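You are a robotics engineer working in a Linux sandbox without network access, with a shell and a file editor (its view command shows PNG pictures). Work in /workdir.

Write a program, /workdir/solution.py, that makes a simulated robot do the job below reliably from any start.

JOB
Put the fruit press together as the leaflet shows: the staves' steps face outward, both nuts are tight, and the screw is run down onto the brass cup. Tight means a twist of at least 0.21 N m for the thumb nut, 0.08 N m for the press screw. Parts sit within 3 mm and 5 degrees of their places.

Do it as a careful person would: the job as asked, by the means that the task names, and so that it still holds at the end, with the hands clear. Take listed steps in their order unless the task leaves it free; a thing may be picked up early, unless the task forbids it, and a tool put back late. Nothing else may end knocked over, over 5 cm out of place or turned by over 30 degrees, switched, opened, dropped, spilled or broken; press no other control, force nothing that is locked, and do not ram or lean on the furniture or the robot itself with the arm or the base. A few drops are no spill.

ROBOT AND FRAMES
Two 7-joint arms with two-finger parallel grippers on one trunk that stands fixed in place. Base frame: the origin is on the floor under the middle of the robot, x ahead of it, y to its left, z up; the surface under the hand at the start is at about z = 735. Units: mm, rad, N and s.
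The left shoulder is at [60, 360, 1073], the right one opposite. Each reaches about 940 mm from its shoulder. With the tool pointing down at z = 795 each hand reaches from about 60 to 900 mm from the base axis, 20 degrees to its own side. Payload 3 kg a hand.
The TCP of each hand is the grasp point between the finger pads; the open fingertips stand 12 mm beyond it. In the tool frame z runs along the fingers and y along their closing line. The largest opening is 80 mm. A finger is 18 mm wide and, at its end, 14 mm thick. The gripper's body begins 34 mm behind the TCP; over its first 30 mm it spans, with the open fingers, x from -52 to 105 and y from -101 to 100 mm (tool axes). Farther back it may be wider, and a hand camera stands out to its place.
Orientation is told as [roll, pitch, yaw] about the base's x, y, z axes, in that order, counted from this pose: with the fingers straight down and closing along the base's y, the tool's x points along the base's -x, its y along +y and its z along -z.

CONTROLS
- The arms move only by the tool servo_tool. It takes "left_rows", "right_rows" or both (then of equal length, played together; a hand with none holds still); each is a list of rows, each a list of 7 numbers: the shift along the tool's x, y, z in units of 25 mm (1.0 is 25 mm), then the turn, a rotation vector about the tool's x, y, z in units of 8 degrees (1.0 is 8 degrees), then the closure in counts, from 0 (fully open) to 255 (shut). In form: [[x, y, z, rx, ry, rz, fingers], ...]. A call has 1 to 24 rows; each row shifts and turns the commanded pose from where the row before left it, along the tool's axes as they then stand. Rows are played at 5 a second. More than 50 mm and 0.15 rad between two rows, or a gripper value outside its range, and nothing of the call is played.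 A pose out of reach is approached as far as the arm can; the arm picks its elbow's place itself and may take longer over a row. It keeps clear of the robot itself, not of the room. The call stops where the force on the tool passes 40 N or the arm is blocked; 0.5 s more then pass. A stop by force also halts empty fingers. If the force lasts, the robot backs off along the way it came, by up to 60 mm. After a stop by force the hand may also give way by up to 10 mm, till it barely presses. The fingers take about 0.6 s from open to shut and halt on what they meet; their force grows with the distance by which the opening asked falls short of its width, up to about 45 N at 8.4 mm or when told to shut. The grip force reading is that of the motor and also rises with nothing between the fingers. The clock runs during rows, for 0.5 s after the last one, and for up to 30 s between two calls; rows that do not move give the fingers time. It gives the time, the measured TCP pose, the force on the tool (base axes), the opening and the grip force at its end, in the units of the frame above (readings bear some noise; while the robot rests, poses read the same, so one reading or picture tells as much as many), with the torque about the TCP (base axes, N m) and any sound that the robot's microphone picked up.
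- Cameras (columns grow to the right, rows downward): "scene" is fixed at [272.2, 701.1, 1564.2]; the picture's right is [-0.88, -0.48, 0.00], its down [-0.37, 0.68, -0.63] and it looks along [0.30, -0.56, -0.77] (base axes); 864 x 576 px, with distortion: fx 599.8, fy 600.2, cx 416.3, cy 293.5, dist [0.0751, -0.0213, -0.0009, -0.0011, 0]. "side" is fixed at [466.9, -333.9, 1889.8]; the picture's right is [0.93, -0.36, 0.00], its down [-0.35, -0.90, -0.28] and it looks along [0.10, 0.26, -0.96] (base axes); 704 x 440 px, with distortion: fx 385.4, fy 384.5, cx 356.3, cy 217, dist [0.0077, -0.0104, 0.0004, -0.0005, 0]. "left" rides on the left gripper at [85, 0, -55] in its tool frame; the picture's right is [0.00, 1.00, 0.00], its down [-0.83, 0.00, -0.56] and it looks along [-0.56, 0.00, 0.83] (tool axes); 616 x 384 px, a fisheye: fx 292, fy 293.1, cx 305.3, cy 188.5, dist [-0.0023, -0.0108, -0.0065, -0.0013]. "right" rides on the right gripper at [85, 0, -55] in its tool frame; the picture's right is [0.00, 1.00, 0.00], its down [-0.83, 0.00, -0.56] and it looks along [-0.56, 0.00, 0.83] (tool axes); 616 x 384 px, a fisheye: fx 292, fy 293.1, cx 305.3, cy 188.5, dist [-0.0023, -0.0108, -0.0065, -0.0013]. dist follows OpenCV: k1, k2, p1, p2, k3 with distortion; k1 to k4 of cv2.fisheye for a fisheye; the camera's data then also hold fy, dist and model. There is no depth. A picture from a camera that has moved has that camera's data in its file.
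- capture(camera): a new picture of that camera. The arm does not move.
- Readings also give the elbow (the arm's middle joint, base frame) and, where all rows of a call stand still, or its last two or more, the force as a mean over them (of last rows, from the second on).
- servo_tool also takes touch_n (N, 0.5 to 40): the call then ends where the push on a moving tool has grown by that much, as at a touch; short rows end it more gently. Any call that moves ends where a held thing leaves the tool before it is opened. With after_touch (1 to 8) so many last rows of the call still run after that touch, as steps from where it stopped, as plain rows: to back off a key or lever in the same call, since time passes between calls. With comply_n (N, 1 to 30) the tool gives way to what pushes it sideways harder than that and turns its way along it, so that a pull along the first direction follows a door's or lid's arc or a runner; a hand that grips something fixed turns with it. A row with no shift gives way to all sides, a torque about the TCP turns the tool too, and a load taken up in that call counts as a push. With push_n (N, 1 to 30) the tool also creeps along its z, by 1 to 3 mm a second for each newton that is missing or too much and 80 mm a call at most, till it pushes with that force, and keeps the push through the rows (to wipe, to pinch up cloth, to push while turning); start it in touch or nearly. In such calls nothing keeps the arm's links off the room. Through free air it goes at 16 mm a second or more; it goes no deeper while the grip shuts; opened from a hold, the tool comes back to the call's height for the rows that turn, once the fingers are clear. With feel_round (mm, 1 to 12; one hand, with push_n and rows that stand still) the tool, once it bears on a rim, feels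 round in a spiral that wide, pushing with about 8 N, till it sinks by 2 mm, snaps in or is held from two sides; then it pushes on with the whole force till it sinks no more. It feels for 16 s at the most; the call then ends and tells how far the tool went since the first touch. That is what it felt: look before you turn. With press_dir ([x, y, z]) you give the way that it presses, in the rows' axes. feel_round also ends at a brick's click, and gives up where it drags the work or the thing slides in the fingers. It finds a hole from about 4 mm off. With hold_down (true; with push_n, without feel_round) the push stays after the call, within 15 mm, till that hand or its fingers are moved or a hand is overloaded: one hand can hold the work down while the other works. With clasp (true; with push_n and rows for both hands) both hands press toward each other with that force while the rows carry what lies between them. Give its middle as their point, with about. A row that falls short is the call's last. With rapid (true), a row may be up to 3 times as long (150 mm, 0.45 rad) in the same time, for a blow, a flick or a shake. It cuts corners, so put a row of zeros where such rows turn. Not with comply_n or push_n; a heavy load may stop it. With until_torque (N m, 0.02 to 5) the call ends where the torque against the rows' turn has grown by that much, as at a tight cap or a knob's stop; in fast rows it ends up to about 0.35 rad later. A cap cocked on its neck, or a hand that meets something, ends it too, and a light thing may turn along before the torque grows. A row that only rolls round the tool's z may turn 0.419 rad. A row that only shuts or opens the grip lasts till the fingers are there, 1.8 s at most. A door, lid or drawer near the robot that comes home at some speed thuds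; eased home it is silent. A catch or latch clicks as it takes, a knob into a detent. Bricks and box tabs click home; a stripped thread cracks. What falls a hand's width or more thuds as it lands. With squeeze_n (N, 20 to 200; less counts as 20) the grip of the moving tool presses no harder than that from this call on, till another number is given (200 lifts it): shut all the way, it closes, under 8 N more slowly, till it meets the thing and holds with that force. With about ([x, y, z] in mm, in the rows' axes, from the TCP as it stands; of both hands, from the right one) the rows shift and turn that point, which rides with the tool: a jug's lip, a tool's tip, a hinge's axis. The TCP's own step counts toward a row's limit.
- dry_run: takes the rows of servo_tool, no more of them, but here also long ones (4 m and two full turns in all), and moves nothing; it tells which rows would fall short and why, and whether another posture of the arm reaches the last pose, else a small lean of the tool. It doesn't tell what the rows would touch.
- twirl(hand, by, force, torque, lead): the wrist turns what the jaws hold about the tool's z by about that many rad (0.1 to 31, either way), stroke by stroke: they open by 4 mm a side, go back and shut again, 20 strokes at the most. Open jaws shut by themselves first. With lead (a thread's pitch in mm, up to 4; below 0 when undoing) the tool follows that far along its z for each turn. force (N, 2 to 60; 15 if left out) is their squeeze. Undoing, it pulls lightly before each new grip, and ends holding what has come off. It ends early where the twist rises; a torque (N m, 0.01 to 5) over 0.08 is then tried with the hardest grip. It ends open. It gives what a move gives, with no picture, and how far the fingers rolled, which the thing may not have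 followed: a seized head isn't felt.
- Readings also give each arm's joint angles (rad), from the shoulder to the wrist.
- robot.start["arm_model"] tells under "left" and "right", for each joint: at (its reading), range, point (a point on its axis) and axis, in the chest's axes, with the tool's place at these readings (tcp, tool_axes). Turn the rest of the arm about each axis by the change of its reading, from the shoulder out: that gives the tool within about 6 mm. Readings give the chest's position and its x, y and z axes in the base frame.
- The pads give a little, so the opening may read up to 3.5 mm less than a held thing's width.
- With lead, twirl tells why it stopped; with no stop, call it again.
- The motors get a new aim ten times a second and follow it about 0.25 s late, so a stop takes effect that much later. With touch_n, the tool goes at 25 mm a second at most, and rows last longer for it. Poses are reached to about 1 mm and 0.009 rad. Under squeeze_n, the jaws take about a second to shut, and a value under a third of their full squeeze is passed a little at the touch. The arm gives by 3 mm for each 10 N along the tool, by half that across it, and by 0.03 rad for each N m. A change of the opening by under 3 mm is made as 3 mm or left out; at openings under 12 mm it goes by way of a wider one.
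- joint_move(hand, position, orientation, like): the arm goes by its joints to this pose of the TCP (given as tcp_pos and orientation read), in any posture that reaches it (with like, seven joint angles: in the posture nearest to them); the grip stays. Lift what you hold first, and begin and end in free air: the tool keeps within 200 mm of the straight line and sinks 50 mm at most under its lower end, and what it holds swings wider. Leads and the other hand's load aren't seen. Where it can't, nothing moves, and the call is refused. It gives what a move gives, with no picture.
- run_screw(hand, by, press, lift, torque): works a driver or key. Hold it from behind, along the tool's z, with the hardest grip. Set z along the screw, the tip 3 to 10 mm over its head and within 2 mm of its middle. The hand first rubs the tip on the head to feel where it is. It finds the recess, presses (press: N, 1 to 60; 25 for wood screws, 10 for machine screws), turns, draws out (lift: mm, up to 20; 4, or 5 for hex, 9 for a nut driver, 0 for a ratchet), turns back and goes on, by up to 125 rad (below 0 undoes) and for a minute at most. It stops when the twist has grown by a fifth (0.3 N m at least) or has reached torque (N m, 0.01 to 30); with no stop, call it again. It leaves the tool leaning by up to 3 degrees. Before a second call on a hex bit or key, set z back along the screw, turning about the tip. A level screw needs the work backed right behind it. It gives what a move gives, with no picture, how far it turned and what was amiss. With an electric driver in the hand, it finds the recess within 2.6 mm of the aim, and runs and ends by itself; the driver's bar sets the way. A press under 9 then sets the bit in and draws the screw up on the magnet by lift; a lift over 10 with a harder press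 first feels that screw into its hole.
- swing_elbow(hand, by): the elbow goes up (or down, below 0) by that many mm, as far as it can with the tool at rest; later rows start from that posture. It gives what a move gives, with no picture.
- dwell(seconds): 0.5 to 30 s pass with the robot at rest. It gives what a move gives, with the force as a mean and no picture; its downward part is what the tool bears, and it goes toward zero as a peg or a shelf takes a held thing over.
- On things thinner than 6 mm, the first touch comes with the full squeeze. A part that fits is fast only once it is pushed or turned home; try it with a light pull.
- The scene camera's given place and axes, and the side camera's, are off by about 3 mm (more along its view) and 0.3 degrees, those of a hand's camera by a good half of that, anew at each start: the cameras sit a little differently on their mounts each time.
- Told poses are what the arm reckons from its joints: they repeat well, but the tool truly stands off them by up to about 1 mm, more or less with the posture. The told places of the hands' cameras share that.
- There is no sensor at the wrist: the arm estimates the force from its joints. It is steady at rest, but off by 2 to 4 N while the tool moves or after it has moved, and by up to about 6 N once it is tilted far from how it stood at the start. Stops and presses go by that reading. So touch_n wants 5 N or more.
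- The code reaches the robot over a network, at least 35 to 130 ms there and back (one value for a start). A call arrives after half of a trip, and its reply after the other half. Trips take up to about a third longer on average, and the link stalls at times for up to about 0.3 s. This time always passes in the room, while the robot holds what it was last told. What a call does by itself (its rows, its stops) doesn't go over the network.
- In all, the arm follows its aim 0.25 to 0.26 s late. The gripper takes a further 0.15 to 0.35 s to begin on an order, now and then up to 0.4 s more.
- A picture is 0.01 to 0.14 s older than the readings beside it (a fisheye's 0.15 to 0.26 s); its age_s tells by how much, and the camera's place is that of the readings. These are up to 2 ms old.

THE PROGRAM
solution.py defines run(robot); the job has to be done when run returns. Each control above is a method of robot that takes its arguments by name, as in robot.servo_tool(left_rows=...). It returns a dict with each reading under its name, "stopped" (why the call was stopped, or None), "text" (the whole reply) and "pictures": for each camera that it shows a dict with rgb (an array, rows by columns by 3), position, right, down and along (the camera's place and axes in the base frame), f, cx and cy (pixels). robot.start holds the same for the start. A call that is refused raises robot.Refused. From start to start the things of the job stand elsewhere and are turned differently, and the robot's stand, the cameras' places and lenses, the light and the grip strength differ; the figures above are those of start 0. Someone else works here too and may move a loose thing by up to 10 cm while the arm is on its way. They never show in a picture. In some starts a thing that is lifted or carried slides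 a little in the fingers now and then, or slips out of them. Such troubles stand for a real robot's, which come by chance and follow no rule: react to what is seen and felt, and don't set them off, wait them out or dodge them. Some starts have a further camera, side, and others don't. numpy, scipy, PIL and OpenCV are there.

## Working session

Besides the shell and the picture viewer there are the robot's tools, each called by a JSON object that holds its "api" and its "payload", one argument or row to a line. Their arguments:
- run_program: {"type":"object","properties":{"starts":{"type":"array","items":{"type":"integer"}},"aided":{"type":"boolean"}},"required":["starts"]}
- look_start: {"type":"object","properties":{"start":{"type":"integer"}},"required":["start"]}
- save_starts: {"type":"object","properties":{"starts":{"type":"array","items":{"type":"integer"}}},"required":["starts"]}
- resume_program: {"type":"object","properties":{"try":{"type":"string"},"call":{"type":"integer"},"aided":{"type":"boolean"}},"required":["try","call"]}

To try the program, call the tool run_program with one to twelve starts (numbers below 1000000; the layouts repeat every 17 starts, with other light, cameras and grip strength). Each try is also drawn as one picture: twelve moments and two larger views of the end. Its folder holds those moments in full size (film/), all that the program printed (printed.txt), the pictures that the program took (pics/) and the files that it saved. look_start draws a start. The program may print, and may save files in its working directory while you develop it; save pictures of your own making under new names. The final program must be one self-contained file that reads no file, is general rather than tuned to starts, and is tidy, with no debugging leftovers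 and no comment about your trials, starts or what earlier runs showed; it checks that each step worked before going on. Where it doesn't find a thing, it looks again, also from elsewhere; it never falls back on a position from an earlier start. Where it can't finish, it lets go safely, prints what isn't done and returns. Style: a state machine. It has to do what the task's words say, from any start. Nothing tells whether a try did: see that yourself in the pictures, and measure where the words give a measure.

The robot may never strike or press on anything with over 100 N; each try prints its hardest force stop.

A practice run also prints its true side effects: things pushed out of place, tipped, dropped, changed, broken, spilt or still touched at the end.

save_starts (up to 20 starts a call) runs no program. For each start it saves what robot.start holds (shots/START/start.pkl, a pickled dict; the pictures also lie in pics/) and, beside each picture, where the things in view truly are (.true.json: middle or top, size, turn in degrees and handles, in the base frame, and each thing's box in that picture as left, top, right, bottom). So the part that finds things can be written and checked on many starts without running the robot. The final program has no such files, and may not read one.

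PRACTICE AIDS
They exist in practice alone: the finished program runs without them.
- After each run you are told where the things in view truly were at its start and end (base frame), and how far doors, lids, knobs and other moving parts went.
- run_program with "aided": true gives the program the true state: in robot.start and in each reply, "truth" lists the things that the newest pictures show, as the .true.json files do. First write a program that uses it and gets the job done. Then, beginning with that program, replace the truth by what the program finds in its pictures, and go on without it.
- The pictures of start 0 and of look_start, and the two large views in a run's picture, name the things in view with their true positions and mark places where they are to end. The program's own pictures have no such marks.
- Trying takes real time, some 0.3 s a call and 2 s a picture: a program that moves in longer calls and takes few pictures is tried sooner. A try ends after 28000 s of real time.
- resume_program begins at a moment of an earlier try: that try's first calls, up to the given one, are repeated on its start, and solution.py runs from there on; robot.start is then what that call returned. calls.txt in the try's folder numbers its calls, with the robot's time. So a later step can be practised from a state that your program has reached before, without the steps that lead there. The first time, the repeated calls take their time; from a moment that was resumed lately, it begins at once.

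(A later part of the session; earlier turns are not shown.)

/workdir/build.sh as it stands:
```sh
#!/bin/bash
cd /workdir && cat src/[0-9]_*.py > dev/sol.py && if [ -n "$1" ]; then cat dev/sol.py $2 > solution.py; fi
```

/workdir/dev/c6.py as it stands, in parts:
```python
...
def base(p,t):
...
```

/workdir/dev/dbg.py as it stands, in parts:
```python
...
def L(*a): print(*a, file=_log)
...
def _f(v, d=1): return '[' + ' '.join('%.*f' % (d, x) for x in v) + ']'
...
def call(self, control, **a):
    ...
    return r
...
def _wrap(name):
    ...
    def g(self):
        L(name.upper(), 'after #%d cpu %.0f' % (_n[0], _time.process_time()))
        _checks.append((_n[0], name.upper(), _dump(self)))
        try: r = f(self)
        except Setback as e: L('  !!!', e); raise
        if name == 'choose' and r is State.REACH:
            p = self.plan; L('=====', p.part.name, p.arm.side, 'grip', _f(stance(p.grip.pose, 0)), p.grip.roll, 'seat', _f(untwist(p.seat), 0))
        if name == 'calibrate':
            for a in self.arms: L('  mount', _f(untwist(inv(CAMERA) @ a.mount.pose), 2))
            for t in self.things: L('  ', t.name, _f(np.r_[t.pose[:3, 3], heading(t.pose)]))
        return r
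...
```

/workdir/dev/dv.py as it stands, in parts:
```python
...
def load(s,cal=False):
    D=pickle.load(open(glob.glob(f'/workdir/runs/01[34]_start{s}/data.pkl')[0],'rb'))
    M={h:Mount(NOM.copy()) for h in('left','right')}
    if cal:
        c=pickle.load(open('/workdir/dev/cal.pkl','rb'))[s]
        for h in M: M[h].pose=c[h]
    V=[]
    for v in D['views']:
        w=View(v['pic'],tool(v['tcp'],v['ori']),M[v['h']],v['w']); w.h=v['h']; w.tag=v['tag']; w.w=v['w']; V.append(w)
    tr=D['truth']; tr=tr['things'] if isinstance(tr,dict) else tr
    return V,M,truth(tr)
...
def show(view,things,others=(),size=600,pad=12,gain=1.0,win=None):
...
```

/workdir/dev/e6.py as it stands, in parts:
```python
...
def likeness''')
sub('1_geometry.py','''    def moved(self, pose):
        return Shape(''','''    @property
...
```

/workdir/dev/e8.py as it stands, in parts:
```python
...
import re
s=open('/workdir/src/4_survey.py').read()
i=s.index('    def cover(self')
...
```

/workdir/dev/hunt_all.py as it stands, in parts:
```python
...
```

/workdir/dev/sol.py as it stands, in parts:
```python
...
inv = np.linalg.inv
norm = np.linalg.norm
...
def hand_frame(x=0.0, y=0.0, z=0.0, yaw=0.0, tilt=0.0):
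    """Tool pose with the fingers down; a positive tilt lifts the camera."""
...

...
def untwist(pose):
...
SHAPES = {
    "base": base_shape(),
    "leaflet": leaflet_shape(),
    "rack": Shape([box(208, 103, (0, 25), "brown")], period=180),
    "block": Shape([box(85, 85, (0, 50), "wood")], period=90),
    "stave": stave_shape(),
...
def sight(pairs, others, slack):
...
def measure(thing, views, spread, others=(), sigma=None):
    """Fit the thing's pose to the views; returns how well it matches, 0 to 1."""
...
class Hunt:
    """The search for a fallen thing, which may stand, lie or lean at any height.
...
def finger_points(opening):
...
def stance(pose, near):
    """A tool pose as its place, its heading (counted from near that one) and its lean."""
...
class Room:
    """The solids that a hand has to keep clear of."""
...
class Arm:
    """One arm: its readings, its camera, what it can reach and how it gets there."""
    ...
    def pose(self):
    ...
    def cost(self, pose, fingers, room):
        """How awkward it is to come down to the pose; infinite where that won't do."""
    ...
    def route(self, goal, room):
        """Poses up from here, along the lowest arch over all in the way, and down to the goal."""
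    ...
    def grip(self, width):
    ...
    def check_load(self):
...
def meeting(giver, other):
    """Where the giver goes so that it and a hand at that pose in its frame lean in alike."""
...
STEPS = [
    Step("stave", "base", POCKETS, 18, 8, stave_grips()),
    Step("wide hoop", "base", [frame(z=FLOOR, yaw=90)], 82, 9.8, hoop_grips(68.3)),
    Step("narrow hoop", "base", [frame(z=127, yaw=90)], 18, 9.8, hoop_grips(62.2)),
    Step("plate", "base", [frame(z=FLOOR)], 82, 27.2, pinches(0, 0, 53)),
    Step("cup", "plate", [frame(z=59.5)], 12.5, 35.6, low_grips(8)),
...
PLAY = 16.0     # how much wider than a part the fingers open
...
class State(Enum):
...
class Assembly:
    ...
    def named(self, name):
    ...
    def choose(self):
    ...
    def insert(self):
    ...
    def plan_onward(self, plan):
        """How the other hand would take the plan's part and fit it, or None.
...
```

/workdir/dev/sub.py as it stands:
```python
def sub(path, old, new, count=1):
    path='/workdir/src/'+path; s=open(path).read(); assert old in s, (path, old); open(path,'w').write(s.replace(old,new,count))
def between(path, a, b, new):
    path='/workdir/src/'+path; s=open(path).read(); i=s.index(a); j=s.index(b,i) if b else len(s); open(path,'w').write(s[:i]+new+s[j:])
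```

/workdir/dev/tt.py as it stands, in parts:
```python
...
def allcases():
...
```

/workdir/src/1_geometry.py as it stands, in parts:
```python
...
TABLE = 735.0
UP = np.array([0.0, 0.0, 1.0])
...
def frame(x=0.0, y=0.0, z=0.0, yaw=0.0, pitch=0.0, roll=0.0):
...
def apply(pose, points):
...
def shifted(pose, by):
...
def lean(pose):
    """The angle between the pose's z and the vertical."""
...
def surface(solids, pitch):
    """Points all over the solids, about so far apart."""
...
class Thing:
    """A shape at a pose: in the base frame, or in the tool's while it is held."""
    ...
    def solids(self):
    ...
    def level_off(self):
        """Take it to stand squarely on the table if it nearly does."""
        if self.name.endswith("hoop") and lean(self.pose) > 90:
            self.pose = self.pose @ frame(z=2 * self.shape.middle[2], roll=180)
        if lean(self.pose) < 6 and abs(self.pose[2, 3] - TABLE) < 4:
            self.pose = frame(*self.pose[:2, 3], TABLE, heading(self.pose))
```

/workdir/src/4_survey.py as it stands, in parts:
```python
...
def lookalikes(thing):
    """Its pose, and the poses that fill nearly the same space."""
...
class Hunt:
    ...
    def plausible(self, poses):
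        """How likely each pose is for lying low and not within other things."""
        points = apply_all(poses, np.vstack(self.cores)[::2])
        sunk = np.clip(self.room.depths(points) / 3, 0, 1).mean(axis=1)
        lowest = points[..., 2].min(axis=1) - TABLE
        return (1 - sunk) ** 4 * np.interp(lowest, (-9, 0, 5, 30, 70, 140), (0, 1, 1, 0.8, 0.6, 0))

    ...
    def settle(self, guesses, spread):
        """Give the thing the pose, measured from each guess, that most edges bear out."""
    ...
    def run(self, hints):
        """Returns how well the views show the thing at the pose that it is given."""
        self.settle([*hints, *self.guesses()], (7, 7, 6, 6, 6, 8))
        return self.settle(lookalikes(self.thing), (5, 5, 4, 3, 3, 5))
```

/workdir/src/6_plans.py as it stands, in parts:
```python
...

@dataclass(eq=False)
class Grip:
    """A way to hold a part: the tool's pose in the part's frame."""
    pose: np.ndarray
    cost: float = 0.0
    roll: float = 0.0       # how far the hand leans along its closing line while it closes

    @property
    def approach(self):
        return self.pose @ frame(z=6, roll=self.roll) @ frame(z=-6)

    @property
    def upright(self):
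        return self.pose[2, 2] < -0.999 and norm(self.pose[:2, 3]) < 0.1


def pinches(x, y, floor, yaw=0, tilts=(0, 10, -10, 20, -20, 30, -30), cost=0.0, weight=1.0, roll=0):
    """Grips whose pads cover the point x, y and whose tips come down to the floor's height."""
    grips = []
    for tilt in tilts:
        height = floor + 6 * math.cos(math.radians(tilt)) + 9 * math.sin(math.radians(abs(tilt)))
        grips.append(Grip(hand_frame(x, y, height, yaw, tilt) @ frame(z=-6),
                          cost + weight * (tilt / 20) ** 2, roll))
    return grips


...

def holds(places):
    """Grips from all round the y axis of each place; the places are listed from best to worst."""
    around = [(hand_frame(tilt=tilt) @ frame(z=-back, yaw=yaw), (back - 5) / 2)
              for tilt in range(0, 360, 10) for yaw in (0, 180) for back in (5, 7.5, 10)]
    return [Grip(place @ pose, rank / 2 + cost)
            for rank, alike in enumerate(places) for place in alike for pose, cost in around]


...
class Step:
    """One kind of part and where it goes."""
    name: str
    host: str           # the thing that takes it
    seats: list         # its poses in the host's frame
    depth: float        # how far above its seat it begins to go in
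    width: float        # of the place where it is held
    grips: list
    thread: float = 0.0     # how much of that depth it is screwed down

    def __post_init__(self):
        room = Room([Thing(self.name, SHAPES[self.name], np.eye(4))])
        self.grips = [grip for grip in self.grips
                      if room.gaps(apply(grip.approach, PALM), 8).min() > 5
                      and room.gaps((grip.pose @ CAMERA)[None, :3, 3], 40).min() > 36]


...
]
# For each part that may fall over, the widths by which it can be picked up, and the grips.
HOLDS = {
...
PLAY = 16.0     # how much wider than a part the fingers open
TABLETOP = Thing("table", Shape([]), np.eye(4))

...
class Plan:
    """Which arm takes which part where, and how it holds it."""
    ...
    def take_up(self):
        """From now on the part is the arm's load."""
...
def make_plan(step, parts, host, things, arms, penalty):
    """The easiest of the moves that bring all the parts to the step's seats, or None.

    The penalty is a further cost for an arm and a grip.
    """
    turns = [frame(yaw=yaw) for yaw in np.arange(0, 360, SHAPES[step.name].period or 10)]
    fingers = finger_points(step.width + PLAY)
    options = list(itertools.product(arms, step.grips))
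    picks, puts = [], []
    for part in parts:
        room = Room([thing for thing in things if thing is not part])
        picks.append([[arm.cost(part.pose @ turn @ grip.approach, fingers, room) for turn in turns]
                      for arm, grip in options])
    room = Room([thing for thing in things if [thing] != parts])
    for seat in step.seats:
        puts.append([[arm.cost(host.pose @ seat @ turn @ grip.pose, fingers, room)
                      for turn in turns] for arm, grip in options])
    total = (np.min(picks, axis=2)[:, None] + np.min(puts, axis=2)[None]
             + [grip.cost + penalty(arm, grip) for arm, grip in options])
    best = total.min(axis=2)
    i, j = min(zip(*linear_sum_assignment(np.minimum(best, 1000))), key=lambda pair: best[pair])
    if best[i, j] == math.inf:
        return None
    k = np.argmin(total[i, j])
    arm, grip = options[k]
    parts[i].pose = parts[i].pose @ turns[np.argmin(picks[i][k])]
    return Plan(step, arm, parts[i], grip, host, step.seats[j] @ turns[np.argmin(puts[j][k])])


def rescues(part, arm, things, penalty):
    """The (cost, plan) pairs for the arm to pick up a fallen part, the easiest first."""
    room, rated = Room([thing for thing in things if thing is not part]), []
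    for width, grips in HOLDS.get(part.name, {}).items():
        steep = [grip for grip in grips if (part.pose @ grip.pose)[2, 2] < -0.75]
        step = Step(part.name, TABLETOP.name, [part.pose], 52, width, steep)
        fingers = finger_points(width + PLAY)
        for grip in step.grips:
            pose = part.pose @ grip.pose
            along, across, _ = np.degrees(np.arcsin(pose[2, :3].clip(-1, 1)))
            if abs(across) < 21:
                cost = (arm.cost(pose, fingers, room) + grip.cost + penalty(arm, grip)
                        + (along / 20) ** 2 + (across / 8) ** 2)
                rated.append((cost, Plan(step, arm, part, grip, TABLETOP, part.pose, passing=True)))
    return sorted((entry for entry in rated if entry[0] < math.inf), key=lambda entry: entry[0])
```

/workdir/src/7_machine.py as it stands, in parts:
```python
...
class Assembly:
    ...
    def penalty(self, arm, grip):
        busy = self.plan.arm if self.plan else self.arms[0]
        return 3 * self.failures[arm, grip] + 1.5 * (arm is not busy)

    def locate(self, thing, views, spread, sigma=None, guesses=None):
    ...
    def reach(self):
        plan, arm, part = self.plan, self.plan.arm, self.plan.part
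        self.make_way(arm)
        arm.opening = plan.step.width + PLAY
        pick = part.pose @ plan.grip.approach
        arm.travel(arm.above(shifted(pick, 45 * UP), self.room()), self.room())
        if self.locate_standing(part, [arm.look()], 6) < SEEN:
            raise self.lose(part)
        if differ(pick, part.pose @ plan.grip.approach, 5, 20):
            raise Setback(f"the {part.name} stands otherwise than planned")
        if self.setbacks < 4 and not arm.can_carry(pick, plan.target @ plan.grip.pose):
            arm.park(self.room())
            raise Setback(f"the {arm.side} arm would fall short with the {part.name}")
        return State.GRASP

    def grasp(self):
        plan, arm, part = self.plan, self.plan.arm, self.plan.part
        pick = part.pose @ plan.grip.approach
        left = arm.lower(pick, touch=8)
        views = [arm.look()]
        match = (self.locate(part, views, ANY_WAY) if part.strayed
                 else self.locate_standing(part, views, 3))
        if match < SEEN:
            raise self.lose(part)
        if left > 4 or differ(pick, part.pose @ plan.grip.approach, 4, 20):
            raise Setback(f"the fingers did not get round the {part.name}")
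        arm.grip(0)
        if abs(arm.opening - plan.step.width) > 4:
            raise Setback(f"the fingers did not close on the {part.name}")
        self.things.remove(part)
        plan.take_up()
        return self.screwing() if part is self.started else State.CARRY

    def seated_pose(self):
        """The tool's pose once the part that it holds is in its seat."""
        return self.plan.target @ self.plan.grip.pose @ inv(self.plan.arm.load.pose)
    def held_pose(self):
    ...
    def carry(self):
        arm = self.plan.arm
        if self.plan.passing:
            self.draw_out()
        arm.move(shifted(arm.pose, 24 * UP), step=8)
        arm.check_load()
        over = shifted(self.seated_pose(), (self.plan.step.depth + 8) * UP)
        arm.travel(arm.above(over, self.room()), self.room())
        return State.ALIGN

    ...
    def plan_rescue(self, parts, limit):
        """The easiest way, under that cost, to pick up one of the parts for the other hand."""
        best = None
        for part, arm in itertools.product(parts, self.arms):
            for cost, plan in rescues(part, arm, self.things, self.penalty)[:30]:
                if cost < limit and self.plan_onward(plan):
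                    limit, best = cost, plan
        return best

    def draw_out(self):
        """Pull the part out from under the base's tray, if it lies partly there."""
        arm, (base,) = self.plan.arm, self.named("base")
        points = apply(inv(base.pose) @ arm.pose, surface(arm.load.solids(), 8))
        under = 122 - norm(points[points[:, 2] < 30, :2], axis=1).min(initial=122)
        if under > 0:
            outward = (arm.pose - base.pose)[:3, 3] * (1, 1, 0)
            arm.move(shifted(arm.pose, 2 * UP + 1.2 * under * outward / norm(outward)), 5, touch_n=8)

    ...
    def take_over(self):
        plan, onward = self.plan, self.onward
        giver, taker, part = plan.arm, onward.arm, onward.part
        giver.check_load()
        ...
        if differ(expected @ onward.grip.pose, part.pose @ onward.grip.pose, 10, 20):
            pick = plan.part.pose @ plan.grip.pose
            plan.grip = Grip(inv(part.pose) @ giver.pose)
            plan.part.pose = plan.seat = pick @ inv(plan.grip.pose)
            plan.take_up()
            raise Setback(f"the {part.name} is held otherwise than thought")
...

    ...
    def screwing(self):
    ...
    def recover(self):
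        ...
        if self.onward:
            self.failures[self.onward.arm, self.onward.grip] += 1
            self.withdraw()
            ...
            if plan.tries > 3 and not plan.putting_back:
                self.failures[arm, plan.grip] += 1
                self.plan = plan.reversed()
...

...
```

View /workdir/out/a.png

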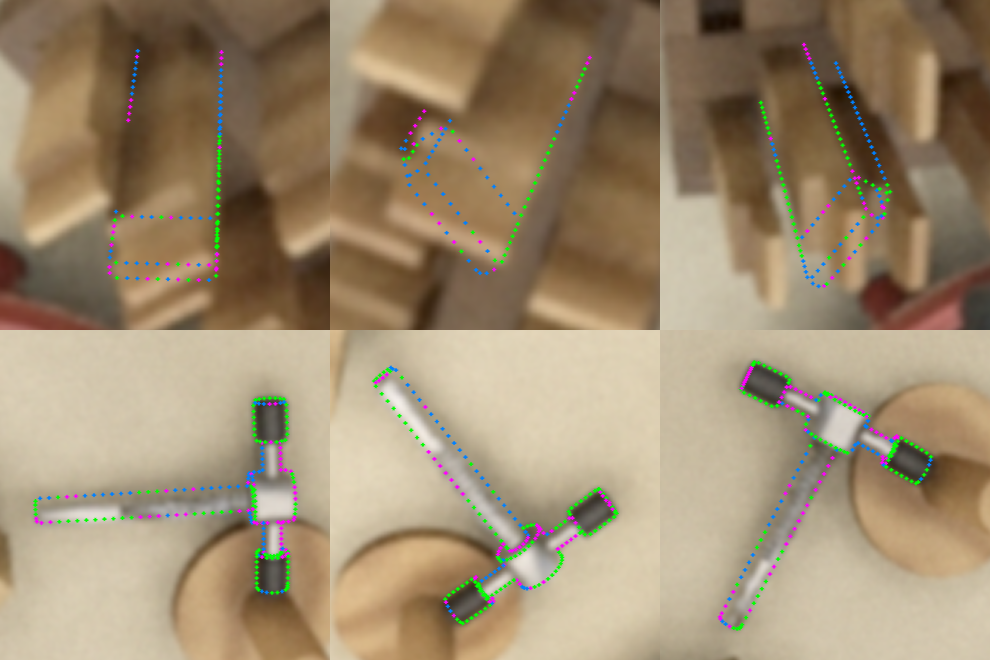

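```bash
cd /workdir/dev && cat > /tmp/e3.py <<'EOF'
import sys; sys.path.insert(0,'/workdir/dev')
from sub import *
sub('4_survey.py','''        return (1 - sunk) ** 4 * np.interp(lowest, (-9, 0, 5, 30, 70, 140), (0, 1, 1, 0.8, 0.6, 0))''',
'''        low = np.interp(lowest, (-10, -3, 5, 30, 70, 140), (0, 1, 1, 0.8, 0.6, 0))
        return (1 - sunk) ** 4 * low''')
sub('4_survey.py','''        return self.settle(lookalikes(self.thing), (5, 5, 4, 3, 3, 5))''',
'''        if self.thing.shape.period > 30:
            self.settle([pose @ frame(yaw=yaw) for pose in lookalikes(self.thing)
                         for yaw in (0, -15, 15, -30, 30)], (7, 7, 6, 3, 3, 8))
        return self.settle(lookalikes(self.thing), (5, 5, 4, 3, 3, 5))''')
sub('1_geometry.py','''        """Take it to stand squarely on the table if it nearly does."""
''','''        """Take it to lie on the table, not in it, and to stand squarely if it nearly does."""
        sunk = TABLE - surface(self.solids(), 12)[:, 2].min()
        self.pose = shifted(self.pose, max(sunk, 0) * UP)
''')
EOF
python3 /tmp/e3.py; cd ..; ./build.sh; cd dev; export OMP_NUM_THREADS=1 OPENBLAS_NUM_THREADS=1; (python3 hunt_all.py 0 > h0.txt 2>&1 & python3 hunt_all.py 1 > h1.txt 2>&1; wait); cat h0.txt h1.txt | sort -k2,2 -k1,1 | grep -v "nut.*lean [012] " | cut -c1-110
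```

```text
0.4 beam  r 0.94 truth [ 735. -369.  748.] t 22 [ 737. -370.  748.] lean 1 z -0
1.5 beam  r 0.90 truth [ 863. -451.  748.] t 22 [ 863. -452.  748.] lean 1 z -1
2.5 beam  r 0.95 truth [ 680. -375.  757.] t 22 [ 680. -376.  757.] lean 4 z 9
3.5 beam  r 0.97 truth [ 683. -372.  748.] t 21 [ 683. -372.  748.] lean 0 z -0
4.4 beam  r 0.88 truth [ 749. -216.  748.] t 19 [ 748. -216.  748.] lean 1 z -1
7.4 beam F r 0.87 truth [ 674. -178.  748.] t 17 [ 675. -178.  748.] lean 2 z -1
1.3 cup F r 0.70 truth [ 431. -528.  743.] t 7 [ 431. -529.  743.] lean 1 z -2
2.3 cup F r 0.73 truth [ 489. -181.  743.] t 6 [ 489. -181.  743.] lean 0 z 0
3.3 cup F r 0.65 truth [ 540. -260.  743.] t 7 [ 540. -260.  743.] lean 3 z 1
7.3 cup  r 0.63 truth [ 590. -255.  743.] t 4 [ 591. -256.  743.] lean 1 z -1
0.6 narrow hoop  r 0.83 truth [837. 255. 743.] t 25 [837. 255. 743.] lean 2 z -1
1.7 narrow hoop  r 0.71 truth [695. 144. 743.] t 26 [695. 144. 743.] lean 1 z -1
2.7 narrow hoop  r 0.95 truth [790. 154. 743.] t 25 [789. 153. 743.] lean 1 z 0
3.7 narrow hoop  r 0.76 truth [783. 409. 743.] t 24 [783. 409. 743.] lean 1 z 0
4.6 narrow hoop  r 0.68 truth [825. 317. 743.] t 23 [824. 317. 743.] lean 1 z -1
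7.6 narrow hoop  r 0.85 truth [695. 407. 743.] t 21 [695. 406. 743.] lean 1 z 0
0.2 nut F r 0.69 truth [0. 0. 0.] t 6 [ 588. -660.  750.] lean 89 z 14
2.6 nut  r 0.75 truth [0. 0. 0.] t 6 [ 462. -439.  744.] lean 179 z 16
0.3 plate  r 0.72 truth [ 496. -321.  780.] t 22 [ 498. -322.  780.] lean 13 z 9
1.4 plate F r 0.74 truth [ 724. -305.  771.] t 21 [ 723. -306.  771.] lean 1 z 1
2.4 plate F r 0.70 truth [ 415. -392.  780.] t 22 [ 415. -393.  781.] lean 13 z 11
3.4 plate  r 0.85 truth [563. -74. 771.] t 21 [563. -75. 771.] lean 1 z 2
4.3 plate F r 0.72 truth [ 436. -306.  771.] t 15 [ 435. -306.  771.] lean 0 z 1
0.1 screw  r 0.67 truth [0. 0. 0.] t 14 [ 569. -306.  745.] lean 85 z 5
1.1 screw  r 0.46 truth [0. 0. 0.] t 15 [ 603. -443.  749.] lean 81 z -4
2.1 screw  r 0.71 truth [0. 0. 0.] t 14 [ 712. -304.  744.] lean 87 z 5
3.1 screw  r 0.75 truth [0. 0. 0.] t 14 [ 654. -244.  745.] lean 87 z 5
4.1 screw  r 0.57 truth [0. 0. 0.] t 10 [ 525. -219.  749.] lean 92 z 16
7.1 screw  r 0.54 truth [0. 0. 0.] t 10 [ 485. -203.  746.] lean 85 z 6
0.0 stave  r 0.51 truth [552.  -3. 742.] t 19 [552.  -2. 748.] lean 84 z 3
1.0 stave  r 0.52 truth [525.  -2. 811.] t 20 [525.  -3. 810.] lean 0 z 25
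2.0 stave  r 0.72 truth [548.  41. 742.] t 21 [548.  41. 744.] lean 88 z 5
3.0 stave  r 0.75 truth [624. 146. 785.] t 21 [625. 145. 785.] lean 1 z -0
4.0 stave  r 0.50 truth [653. 205. 774.] t 19 [653. 202. 775.] lean 89 z 40
41 stave  r 0.48 truth [431 293 774] t 13 [430. 292. 774.] lean 90 z 39
7.0 stave  r 0.79 truth [453. 124. 742.] t 15 [453. 124. 742.] lean 90 z 6
```

```bash
cd /workdir/dev && cat > /tmp/e4.py <<'EOF'
import sys; sys.path.insert(0,'/workdir/dev')
from sub import *
sub('1_geometry.py','''        """Take it to lie on the table, not in it, and to stand squarely if it nearly does."""
        sunk = TABLE - surface(self.solids(), 12)[:, 2].min()
        self.pose = shifted(self.pose, max(sunk, 0) * UP)
''','''        """Take it to stand squarely on the table if it nearly does."""
''')
EOF
python3 /tmp/e4.py; cd ..; ./build.sh; cd dev; cat > p5.py <<'EOF'
from dv import *
import sys
class R: start=pickle.load(open('/workdir/shots/0/start.pkl','rb'))
C=sorted(pickle.load(open('hunted0.pkl','rb'))+pickle.load(open('hunted1.pkl','rb')),key=lambda c:(c['name'],c['tag']))
def setup(c,fit_staves=0,last=0):
    A=Assembly(R); A.things=[Thing(n,SHAPES[n],p) for n,p in c['known']]
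    part=Thing(c['name'],SHAPES[c['name']],c['pose'],strayed=True)
    for st in STEPS:
        host,=A.named(st.host)
        if st.name==c['name']:
            seats=[s for k,s in enumerate(st.seats) if k!=last%len(st.seats)] if fit_staves else []
        else: seats=st.seats
        for t,s in zip(A.named(st.name),seats): t.pose=host.pose@s; A.fitted.append(t)
        if st.name==c['name']: break
    A.things.append(part); return A,part
def describe(A,part):
    t0=time.process_time(); s=A.choose(); p=A.plan
    if s is not State.REACH: return 'NONE'
    if p.part is not part: return 'other first'
    g=part.pose@p.grip.pose; txt='%s lean %.0f/%.0f w%.0f cost %.1f'%(p.arm.side,*np.degrees(np.arcsin(g[2,:2])),p.step.width,p.arm.cost(g,finger_points(p.step.width+PLAY),Room([t for t in A.things if t is not part])))
    if p.passing:
        o=A.plan_onward(p); rel=o.part.pose@o.grip.pose; m=meeting(p.arm,rel)
        txt+=' at z%.0f tips %.1f | PASS angle %.0f give %s take %s'%(apply(p.grip.pose,7*UP)[2],apply(g,finger_points(30))[:,2].min()-TABLE,lean(rel),stance(m,0).round(0),stance(m@rel,0).round(0))
    return txt+' %.0fs'%(time.process_time()-t0)
if __name__=='__main__':
  for c in C:
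    if lean(c['pose'])<1 and abs(c['pose'][2,3]-TABLE)<1: continue
    A,part=setup(c); print(c['tag'],c['name'],'lean %.0f'%lean(c['pose']),describe(A,part),flush=True)
    if c['name'] in('stave','nut'):
        for last in (0,3,5,8) if c['name']=='stave' else (0,1):
            A,part=setup(c,1,last); print('      last',last,describe(A,part)[:75],flush=True)
EOF
timeout 570 python3 p5.py
```

```text
Traceback (most recent call last):
  File "/workdir/dev/p5.py", line 28, in <module>
    A,part=setup(c); print(c['tag'],c['name'],'lean %.0f'%lean(c['pose']),describe(A,part),flush=True)
           ~~~~~^^^
  File "/workdir/dev/p5.py", line 9, in setup
    host,=A.named(st.host)
    ^^^^^
ValueError: not enough values to unpack (expected 1, got 0)
```

```bash
cd /workdir/dev && python3 - <<'EOF'
s=open('p5.py').read()
s=s.replace("""        host,=A.named(st.host)
""","""        host,=A.named(st.host)
        while st.name!=c['name'] and len(A.named(st.name))<len(st.seats): A.things.append(Thing(st.name,SHAPES[st.name],np.eye(4)))
""")
open('p5.py','w').write(s)
EOF
export OMP_NUM_THREADS=1 OPENBLAS_NUM_THREADS=1; timeout 570 python3 p5.py
```

```text
2.5 beam lean 4 right lean 6/-0 w30 cost 2.7 1s
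0.2 nut lean 89 right lean -11/-2 w30 cost 1.0 at z11 tips 4.9 | PASS angle 105 give [ 496.   -5. 1118.   66.   24.  -47.] take [ 504.    5. 1122.  172.   52.    5.] 3s
      last 0 right lean -11/-2 w30 cost 1.0 at z11 tips 4.9 | PASS angle 105 give [ 496.
      last 1 right lean -11/-2 w30 cost 1.0 at z11 tips 4.9 | PASS angle 105 give [ 496.
2.6 nut lean 179 right lean -0/0 w30 cost 0.4 at z10 tips 1.3 | PASS angle 180 give [ 500.   -5. 1120.  -22.   84.   33.] take [ 500.    5. 1120.   97.   11.   89.] 1s
      last 0 right lean -0/0 w30 cost 0.4 at z10 tips 1.3 | PASS angle 180 give [ 500.  
      last 1 right lean -0/0 w30 cost 0.4 at z10 tips 1.3 | PASS angle 180 give [ 500.  
0.3 plate lean 13 right lean -12/4 w27 cost 0.3 1s
2.4 plate lean 13 right lean -12/-6 w27 cost 0.3 1s
0.1 screw lean 85 right lean 5/-6 w11 cost 5.5 at z35 tips 2.2 | PASS angle 80 give [ 499.  -28. 1094.   89.    3.  -40.] take [ 501.   28. 1146. -164.   38.  -13.] 1s
1.1 screw lean 81 right lean 1/6 w11 cost 1.4 at z62 tips 3.7 | PASS angle 86 give [ 491.  -17. 1102.   69.   17.  -39.] take [ 509.   17. 1138.  -17.  -42.  -10.] 1s
2.1 screw lean 87 right lean 6/6 w11 cost 1.2 at z62 tips 0.9 | PASS angle 80 give [ 499.  -19. 1104.   89.    3.  -40.] take [ 501.   19. 1136.    1.  -40.    3.] 1s
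3.1 screw lean 87 right lean 7/6 w11 cost 0.7 at z62 tips 1.4 | PASS angle 80 give [ 499.  -19. 1104.   89.    3.  -40.] take [ 501.   19. 1136.    1.  -40.    3.] 1s
4.1 screw lean 92 left lean 2/0 w11 cost 2.0 at z62 tips 6.5 | PASS angle 90 give [ 499.   19. 1104.  -89.   -3.  -45.] take [ 501.  -19. 1136.   -1.   45.    3.] 1s
7.1 screw lean 85 right lean 5/-6 w11 cost 0.5 at z62 tips 0.6 | PASS angle 80 give [ 499.  -18. 1103.   89.    3.  -40.] take [ 501.   18. 1137. -164.   38.  -13.] 1s
0.0 stave lean 84 other first
No hand can bring the stave to its place
      last 0 NONE
No hand can bring the stave to its place
      last 3 NONE
No hand can bring the stave to its place
      last 5 NONE
No hand can bring the stave to its place
      last 8 NONE
1.0 stave lean 0 other first
      last 0 right lean -10/-0 w8 cost 0.5 0s
      last 3 right lean 20/-0 w8 cost 0.6 0s
      last 5 left lean 10/0 w8 cost 0.6 0s
      last 8 left lean -10/0 w8 cost 0.5 0s
2.0 stave lean 88 other first
No hand can bring the stave to its place
      last 0 NONE
No hand can bring the stave to its place
      last 3 NONE
No hand can bring the stave to its place
      last 5 NONE
No hand can bring the stave to its place
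      last 8 NONE
4.0 stave lean 89 other first
      last 0 left lean -1/-16 w14 cost 1.8 at z55 tips 28.1 | PASS angle 80 give [ 501. 
      last 3 left lean -1/-16 w14 cost 1.8 at z55 tips 28.1 | PASS angle 90 give [ 501. 
      last 5 left lean -1/-16 w14 cost 1.8 at z55 tips 28.1 | PASS angle 80 give [ 501. 
      last 8 left lean -1/-16 w14 cost 1.8 at z55 tips 28.1 | PASS angle 90 give [ 501. 
41 stave lean 90 other first
      last 0 left lean 0/-4 w14 cost 0.7 at z40 tips 29.8 | PASS angle 90 give [ 503.   
      last 3 left lean 0/-4 w14 cost 0.7 at z40 tips 29.8 | PASS angle 100 give [ 503.  
      last 5 left lean 0/-4 w14 cost 0.7 at z40 tips 29.8 | PASS angle 90 give [ 503.   
      last 8 left lean 0/-4 w14 cost 0.7 at z40 tips 29.8 | PASS angle 100 give [ 503.  
7.0 stave lean 90 other first
No hand can bring the stave to its place
      last 0 NONE
No hand can bring the stave to its place
      last 3 NONE
No hand can bring the stave to its place
      last 5 NONE
No hand can bring the stave to its place
      last 8 NONE
```

```bash
cd /workdir/dev && cat > p6.py <<'EOF'
from p5 import *
from tt import allcases
V={c['tag']:c['views'] for c in allcases() if c['name']=='stave'}
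ims=[]
for c in C:
    if c['tag'] not in ('0.0','2.0','7.0','4.0'): continue
    A,part=setup(c,1,0); base,=A.named('base'); rack,=A.named('rack')
    e=apply(part.pose,np.array([[0,0,0],[0,0,100.]]))
    print(c['tag'],'ends r',norm(apply(inv(base.pose),e)[:,:2],axis=1),'in base',apply(inv(base.pose),e).round(0).tolist(),'in rack',apply(inv(rack.pose),e).round(0).tolist(),part.pose[2,:3])
    for v in V[c['tag']][:2]: ims.append(show(v,[part],[],size=330,pad=70,gain=1.3))
cv2.imwrite('/workdir/out/a.png',np.vstack([np.hstack(ims[0::2]),np.hstack(ims[1::2])]))
EOF
python3 p6.py
```

```text
0.0 ends r [160.08  98.33] in base [[82.0, -138.0, 7.0], [-10.0, -98.0, 18.0]] in rack [[59.0, 82.0, 7.0], [-32.0, 123.0, 18.0]] [0.99 0.04 0.11]
2.0 ends r [158.65 174.8 ] in base [[-102.0, 122.0, 7.0], [-168.0, 47.0, 10.0]] in rack [[-1.0, -78.0, 7.0], [-80.0, -139.0, 11.0]] [1.   0.01 0.04]
4.0 ends r [193.98 215.52] in base [[-194.0, -12.0, 40.0], [-197.0, 87.0, 42.0]] in rack [[-37.0, -9.0, 40.0], [63.0, 3.0, 41.0]] [-0.27  0.96  0.02]
7.0 ends r [130.88 167.74] in base [[-99.0, -86.0, 7.0], [-36.0, -164.0, 7.0]] in rack [[-66.0, 104.0, 7.0], [-9.0, 186.0, 7.0]] [ 1.   -0.01  0.  ]
```

View /workdir/out/a.png

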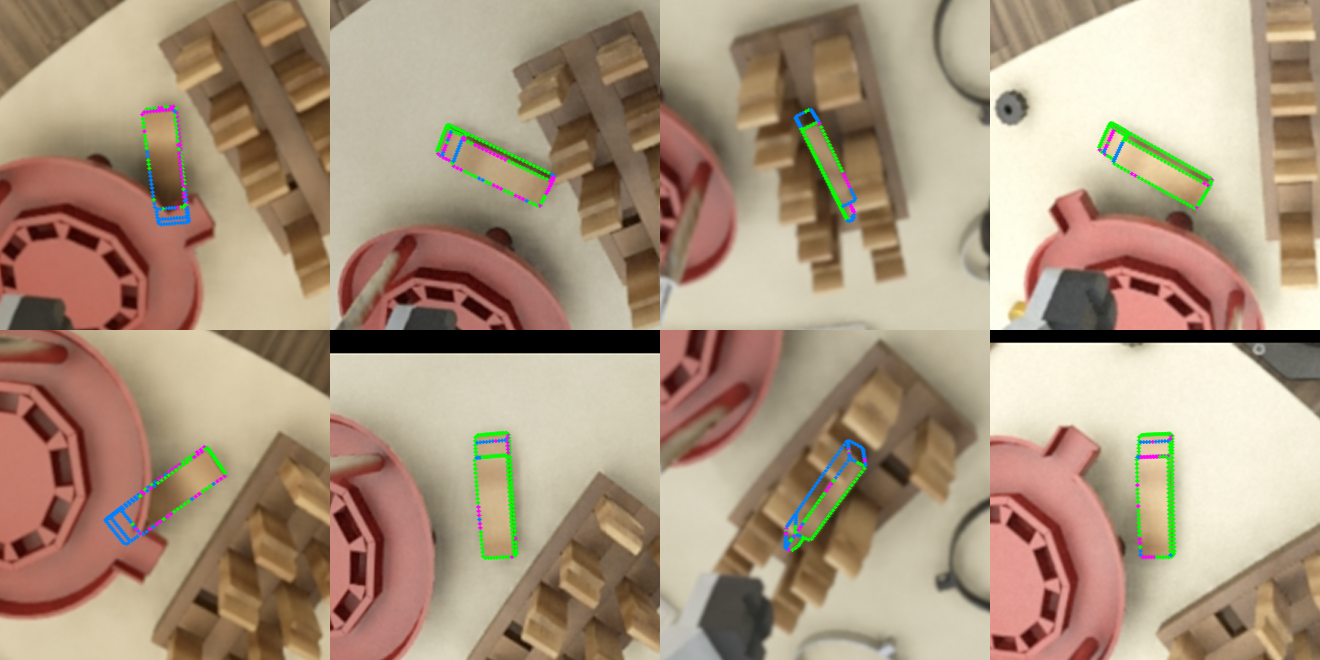

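```bash
cd /workdir/dev && cat > /tmp/e5.py <<'EOF'
import sys; sys.path.insert(0,'/workdir/dev')
from sub import *
P='6_plans.py'
between(P,'''    """A way to hold a part: the tool's''','''    @property
    def upright''','''    """A way to hold a part: the tool's pose in the part's frame."""
    pose: np.ndarray
    approach: np.ndarray    # the same before the fingers close and turn the part into line
    cost: float = 0.0
    kind: tuple = ()        # shared by grips that are likely to fail alike

''')
sub(P,'''        grips.append(Grip(hand_frame(x, y, height, yaw, tilt) @ frame(z=-6),
                          cost + weight * (tilt / 20) ** 2, roll))
''','''        pads = hand_frame(x, y, height, yaw, tilt)
        grips.append(Grip(pads @ frame(z=-6), pads @ frame(roll=roll) @ frame(z=-6),
                          cost + weight * (tilt / 20) ** 2))
''')
between(P,'def holds(places):','@dataclass\nclass Step','')
sub(P,'''    thread: float = 0.0     # how much of that depth it is screwed down

''','''    thread: float = 0.0     # how much of that depth it is screwed down
    play: float = 16.0      # how much wider than the part the fingers open

    @property
    def opening(self):
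        return self.width + self.play

''')
between(P,'# For each part that may fall over','TABLETOP =','')
between(P,'def rescues(',None,'''def all_round(width, *heights):
    return [(width, [frame(z=z, yaw=yaw) for yaw in range(0, 180, 10)]) for z in heights]


# Where a fallen part may be held, best first: its width there, and frames whose y runs across it.
HOLDS = {
    "stave": [(width, [frame(z=z, yaw=yaw)]) for z in (40, 25, 55, 10, 68, 78)
              for width, yaw in ((25.8, 0), (13.8, 90))],
    "plate": all_round(27.2, 30),
    "cup": all_round(35.6, 8.5),
    "beam": [(width, [frame(x, z=9, roll=roll) for x in (-70, 70)])
             for width, roll in ((29.8, 0), (18, 90))],
    "nut": all_round(30.5, 11),
    "screw": all_round(11.2, 62, 48, 34),
}


def holds(part):
    """The steps that pick up a fallen part; in tight places the fingers come askew to it."""
    hands = [(hand_frame(yaw=yaw, tilt=tilt) @ frame(z=-back), (tilt / 20) ** 2 + (back - 5) / 2)
             for yaw in (0, 180) for tilt in (0, 12, -12, 25, -25, 38) for back in (5, 7.5, 10)]
    for rank, (width, places) in enumerate(HOLDS.get(part.name, [])):
        for place, skew in itertools.product(places, (0, 18, -18, 34, -34, 48, -48)):
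            (x, y, z), point = (part.pose @ place)[:3, 1], (part.pose @ place)[:3, 3]
            yaw, slope = np.degrees([math.atan2(-x, y), math.atan2(z, math.hypot(x, y))])
            if abs(slope) < 21:
                level = inv(part.pose) @ frame(*point, yaw, roll=slope)
                askew, angle = level @ frame(yaw=skew), math.radians(abs(skew))
                effort = rank / 3 + (slope / 8) ** 2 + abs(skew) / 8
                grips = [Grip(level @ hand, askew @ hand, effort + cost, (part.name, rank, skew))
                         for hand, cost in hands]
                play = 16 + width / math.cos(angle) + 18 * math.tan(angle) - width
                yield Step(part.name, TABLETOP.name, [part.pose], 52, width, grips, play=play)


def rescues(part, arms, things, penalty):
    """For each arm, the (cost, plan) pairs that pick up a fallen part, the easiest first."""
    room, rated = Room([thing for thing in things if thing is not part]), {arm: [] for arm in arms}
    for step in holds(part):
        fingers = finger_points(step.opening)
        for arm, grip in itertools.product(arms, step.grips):
            cost = arm.cost(part.pose @ grip.approach, fingers, room) + grip.cost
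            plan = Plan(step, arm, part, grip, TABLETOP, part.pose, passing=True)
            rated[arm].append((cost + penalty(arm, grip), plan))
    return [sorted(pairs, key=lambda pair: pair[0]) for pairs in rated.values()]


''')
sub(P,'finger_points(step.width + PLAY)','finger_points(step.opening)')
M='7_machine.py'
s=open('/workdir/src/'+M).read(); s=s.replace('step.width + PLAY','step.opening'); open('/workdir/src/'+M,'w').write(s)
sub(M,'''        return 3 * self.failures[arm, grip] + 1.5 * (arm is not busy)
''','''        return 3 * self.failures[arm, grip.kind or grip] + 1.5 * (arm is not busy)

    def blame(self, plan):
        self.failures[plan.arm, plan.grip.kind or plan.grip] += 1
''')
sub(M,'self.failures[self.onward.arm, self.onward.grip] += 1','self.blame(self.onward)')
sub(M,'self.failures[arm, plan.grip] += 1','self.blame(plan)',2)
between(M,'''        """The easiest way, under that cost''','''    def draw_out''','''        """The easiest way, under that cost, to pick up one of the parts for the other hand.

        Failing that, one that at least puts it down in a better place.
        """
        best = None
        for part in parts:
            for pairs in rescues(part, self.arms, self.things, self.penalty):
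                for cost, plan in pairs[:30]:
                    cost += 30 if cost < limit and not self.plan_onward(plan) else 0
                    if cost < limit:
                        limit, best = cost, plan
        return best

''')
sub(M,'''        if self.plan.passing:
            self.draw_out()
''','')
sub(M,'''        plan.take_up()
        return self.screwing()''','''        plan.take_up()
        if plan.passing:
            self.draw_out()
            plan.seat = part.pose = self.held_pose()
        return self.screwing()''')
sub(M,'plan.target @ plan.grip.pose):\n            arm.park','plan.target @ plan.grip.approach):\n            arm.park')
sub(M,'''            pick = plan.part.pose @ plan.grip.pose
            plan.grip = Grip(inv(part.pose) @ giver.pose)
            plan.part.pose = plan.seat = pick @ inv(plan.grip.pose)
''','''            pick = plan.seat @ plan.grip.pose
            plan.grip = replace(plan.grip, pose=inv(part.pose) @ giver.pose)
            plan.seat = plan.part.pose = pick @ inv(plan.grip.pose)
''')
EOF
python3 /tmp/e5.py; cd ..; ./build.sh; cd dev; grep -n "PLAY\|\.roll" ../src/* dbg.py p5.py; sed -i 's/p.step.width+PLAY/p.step.opening/; s/g=part.pose@p.grip.pose;/g=part.pose@p.grip.approach;/; s/ at z%.0f tips/ at z%.0f skew %d tips/; s/apply(p.grip.pose,7\*UP)\[2\],/apply(p.grip.pose,7*UP)[2],p.grip.kind[2],/; s/o=A.plan_onward(p); rel/o=A.plan_onward(p)\n        if not o: return txt+" NO ONWARD "+str(p.grip.kind)\n        rel/; s/\[:75\]/[:95]/; s/(0,3,5,8)/(0,5)/' p5.py; sed -i "s/p.grip.roll, 'seat'/p.grip.kind, 'seat'/" dbg.py; export OMP_NUM_THREADS=1 OPENBLAS_NUM_THREADS=1; timeout 570 python3 p5.py
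```

```text
../src/2_shapes.py:59:    along = np.roll(rim, -1, axis=0) - np.roll(rim, 1, axis=0)
../src/5_arms.py:294:        poses = self.rolls(angle, angle)
../src/7_machine.py:452:                arm.play(arm.rolls(-90, 20))
../src/7_machine.py:469:                stopped = arm.press(arm.rolls(min(arm.wound + 90, 96 if near else 200),
../src/7_machine.py:479:            arm.play(arm.rolls(-180, 20))
dbg.py:68:            p = self.plan; L('=====', p.part.name, p.arm.side, 'grip', _f(stance(p.grip.pose, 0)), p.grip.roll, 'seat', _f(untwist(p.seat), 0))
p5.py:21:    g=part.pose@p.grip.pose; txt='%s lean %.0f/%.0f w%.0f cost %.1f'%(p.arm.side,*np.degrees(np.arcsin(g[2,:2])),p.step.width,p.arm.cost(g,finger_points(p.step.width+PLAY),Room([t for t in A.things if t is not part])))
2.5 beam lean 4 right lean 6/-0 w30 cost 2.7 0s
0.2 nut lean 89 right lean -12/3 w30 cost 1.0 at z11 skew 0 tips 4.5 | PASS angle 103 give [ 503.   -6. 1118.  103.  -10.  -51.] take [ 497.    6. 1122.    8.  -51.   10.] 1s
      last 0 right lean -12/3 w30 cost 1.0 at z11 skew 0 tips 4.5 | PASS angle 103 give [ 503.   -6. 1118.  
      last 1 right lean -12/3 w30 cost 1.0 at z11 skew 0 tips 4.5 | PASS angle 103 give [ 503.   -6. 1118.  
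2.6 nut lean 179 right lean -0/0 w30 cost 0.4 at z11 skew 0 tips 1.4 | PASS angle 179 give [ 500.   -5. 1120.  -17.   86.   27.] take [ 500.    5. 1120.   97.   11.   89.] 3s
      last 0 right lean -0/0 w30 cost 0.4 at z11 skew 0 tips 1.4 | PASS angle 179 give [ 500.   -5. 1120.  -
      last 1 right lean -0/0 w30 cost 0.4 at z11 skew 0 tips 1.4 | PASS angle 179 give [ 500.   -5. 1120.  -
0.3 plate lean 13 right lean -12/4 w27 cost 0.3 1s
2.4 plate lean 13 right lean -12/-6 w27 cost 0.3 1s
0.1 screw lean 85 right lean 12/-1 w11 cost 0.8 at z34 skew -18 tips 1.3 | PASS angle 73 give [ 499.  -26. 1092.   89.    2.  -36.] take [ 501.   26. 1148. -170.   36.   -9.] 2s
1.1 screw lean 81 right lean 0/1 w11 cost 1.3 at z62 skew 0 tips 6.3 | PASS angle 78 give [ 507.  -18. 1103.  109.  -12.  -37.] take [ 493.   18. 1137.  174.   39.    2.] 2s
2.1 screw lean 87 right lean -0/6 w11 cost 1.4 at z62 skew 0 tips 1.9 | PASS angle 86 give [ 499.  -20. 1105.   89.    3.  -43.] take [ 501.   20. 1135.    1.  -43.    3.] 2s
3.1 screw lean 87 right lean 12/-4 w11 cost 0.8 at z62 skew 0 tips 2.1 | PASS angle 75 give [ 499.  -18. 1103.   89.    2.  -38.] take [ 501.   18. 1137.   10.  -37.    9.] 2s
4.1 screw lean 92 left lean -0/-0 w11 cost 1.2 at z34 skew 0 tips 7.5 | PASS angle 92 give [ 501.   30. 1095.   89.   -3.   46.] take [ 499.  -30. 1145.    1.   46.   -3.] 3s
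7.1 screw lean 85 right lean 12/-1 w11 cost 0.6 at z47 skew 0 tips 0.9 | PASS angle 73 give [ 499.  -21. 1096.   89.    2.  -36.] take [ 501.   21. 1144. -170.   36.   -9.] 3s
0.0 stave lean 84 other first
      last 0 left lean -13/-2 w26 cost 10.0 at z25 skew -34 tips 5.1 | PASS angle 96 give [ 495.   31. 1101.
      last 5 left lean -13/-2 w26 cost 10.0 at z25 skew -34 tips 5.1 | PASS angle 96 give [ 495.   31. 1101.
1.0 stave lean 0 other first
      last 0 right lean -10/-0 w8 cost 0.5 0s
      last 5 left lean 10/0 w8 cost 0.6 0s
2.0 stave lean 88 other first
      last 0 left lean 11/-0 w26 cost 5.3 at z55 skew -48 tips 2.6 | PASS angle 77 give [ 494.   16. 1107.  
      last 5 left lean 11/-0 w26 cost 5.3 at z55 skew -48 tips 2.6 | PASS angle 77 give [ 494.   16. 1107.  
4.0 stave lean 89 other first
      last 0 left lean -0/-16 w14 cost 1.7 at z55 skew 0 tips 28.2 | PASS angle 79 give [ 501.   17. 1108.  
      last 5 left lean -0/-16 w14 cost 1.7 at z55 skew 0 tips 28.2 | PASS angle 79 give [ 501.   17. 1108.  
41 stave lean 90 other first
      last 0 left lean 0/-4 w14 cost 0.7 at z40 skew 0 tips 29.9 | PASS angle 90 give [ 503.   20. 1101.   8
      last 5 left lean 0/-4 w14 cost 0.7 at z40 skew 0 tips 29.9 | PASS angle 90 give [ 503.   20. 1101.   8
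7.0 stave lean 90 other first
      last 0 left lean -25/-0 w26 cost 0.8 NO ONWARD ('stave', 10, -48)
      last 5 left lean -25/-0 w26 cost 0.8 NO ONWARD ('stave', 10, -48)
```

```bash
cd /workdir && cat > dev/t_drop.py <<'EOF'

_rng = [None]; _armed = [0]; _count = Counter(); _dropped = set()
_DROPS = {'stave': (1, 3, 5, 7, 9), 'screw': (0, 1), 'nut': (0, 2), 'cup': (0,)}
_travel = Arm.travel
def travel(self, goal, room):
    if self.load and _armed[0]:
        far, _armed[0] = _armed[0], 0
        poses = self.route(goal, room); P = np.array([p[:3, 3] for p in [self.pose] + poses])
        n = min(int(np.searchsorted(np.cumsum(norm(np.diff(P, axis=0), axis=1)), far)), len(poses) - 3)
        rows = self.rows(poses[:n + 2]); rows += [[0] * 7] * 3
        for r in rows[n:]: r[6] = 40
        L('  FORCED DROP', self.load.name, round(far))
        self.call('servo_tool', **{self.side + '_rows': rows[:24]})
        self.grip(0); self.check_load()
    return _travel(self, goal, room)
Arm.travel = travel
_carry = Assembly.carry
def carry(self):
    p = self.plan
    if _rng[0] is None: _rng[0] = np.random.default_rng(int(abs(self.robot.start['left_tcp_pos'][0]) * 10 + abs(self.robot.start['left_tcp_pos'][1]) * 1000) + _SEED)
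    if p.host is not TABLETOP and p.tries == 0 and not (p.part.strayed and p.arm.pose[2, 3] > 1100):
        if _count[p.part.name] in _DROPS.get(p.part.name, ()): _armed[0] = _rng[0].uniform(40, 220)
        _count[p.part.name] += 1
    return _carry(self)
Assembly.carry = carry
_identify = identify
def identify(thing, views, others):
    b = thing.pose; R = []
    for thing.pose in lookalikes(thing):
        m = measure(thing, views, (4, 4, 4, 3, 3, 3), others); R.append((round(m, 2), sum(len(s.points) for s in sight([(v, thing) for v in views], others, 1))))
    thing.pose = b; m = _identify(thing, views, others)
    L('    @%d identify %s m%.2f' % (views[-1].n, thing.name, m), _f(untwist(inv(b) @ thing.pose)), 'lean %.0f' % lean(thing.pose), R)
    _events.append(dict(n=[v.n for v in views], side=views[0].side, w=views[0].w, pose=views[0].pose, mount=views[0].mount.pose, name=thing.name, held=False, before=b, after=thing.pose, m=m, grip=None, load=None, things=[(t.name, t.pose) for t in others if t is not thing and t.name in SHAPES]))
    return m
_hunt = Hunt.run
def hunt(self, hints):
    r = _hunt(self, hints); t = self.thing; views = self.views
    L('    @%d HUNT %s r%.2f' % (views[0].n, t.name, r), _f(apply(t.pose, t.shape.middle)), 'lean %.0f' % lean(t.pose), _f(t.pose[2, :3], 2))
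    _events.append(dict(n=[v.n for v in views], side=views[0].side, w=views[0].w, pose=views[0].pose, mount=views[0].mount.pose, name=t.name, held=False, before=t.pose, after=t.pose, m=r, grip=None, load=None, things=[(o.name, o.pose) for o in self.others], hunt=True))
    return r
Hunt.run = hunt
_SEED = 0
EOF
cat > dev/only_staves.py <<'EOF'
_open = Assembly.open_steps
Assembly.open_steps = lambda self: [s for s in _open(self) if s.name == 'stave']
EOF
cat > dev/only_top.py <<'EOF'
_open = Assembly.open_steps
Assembly.open_steps = lambda self: [s for s in _open(self) if s.name in ('plate', 'cup', 'beam', 'nut', 'screw')]
EOF
./build.sh 1 "dev/dbg.py dev/t_drop.py dev/only_staves.py" && python3 -c "import solution"
```

```text
(no output)
```

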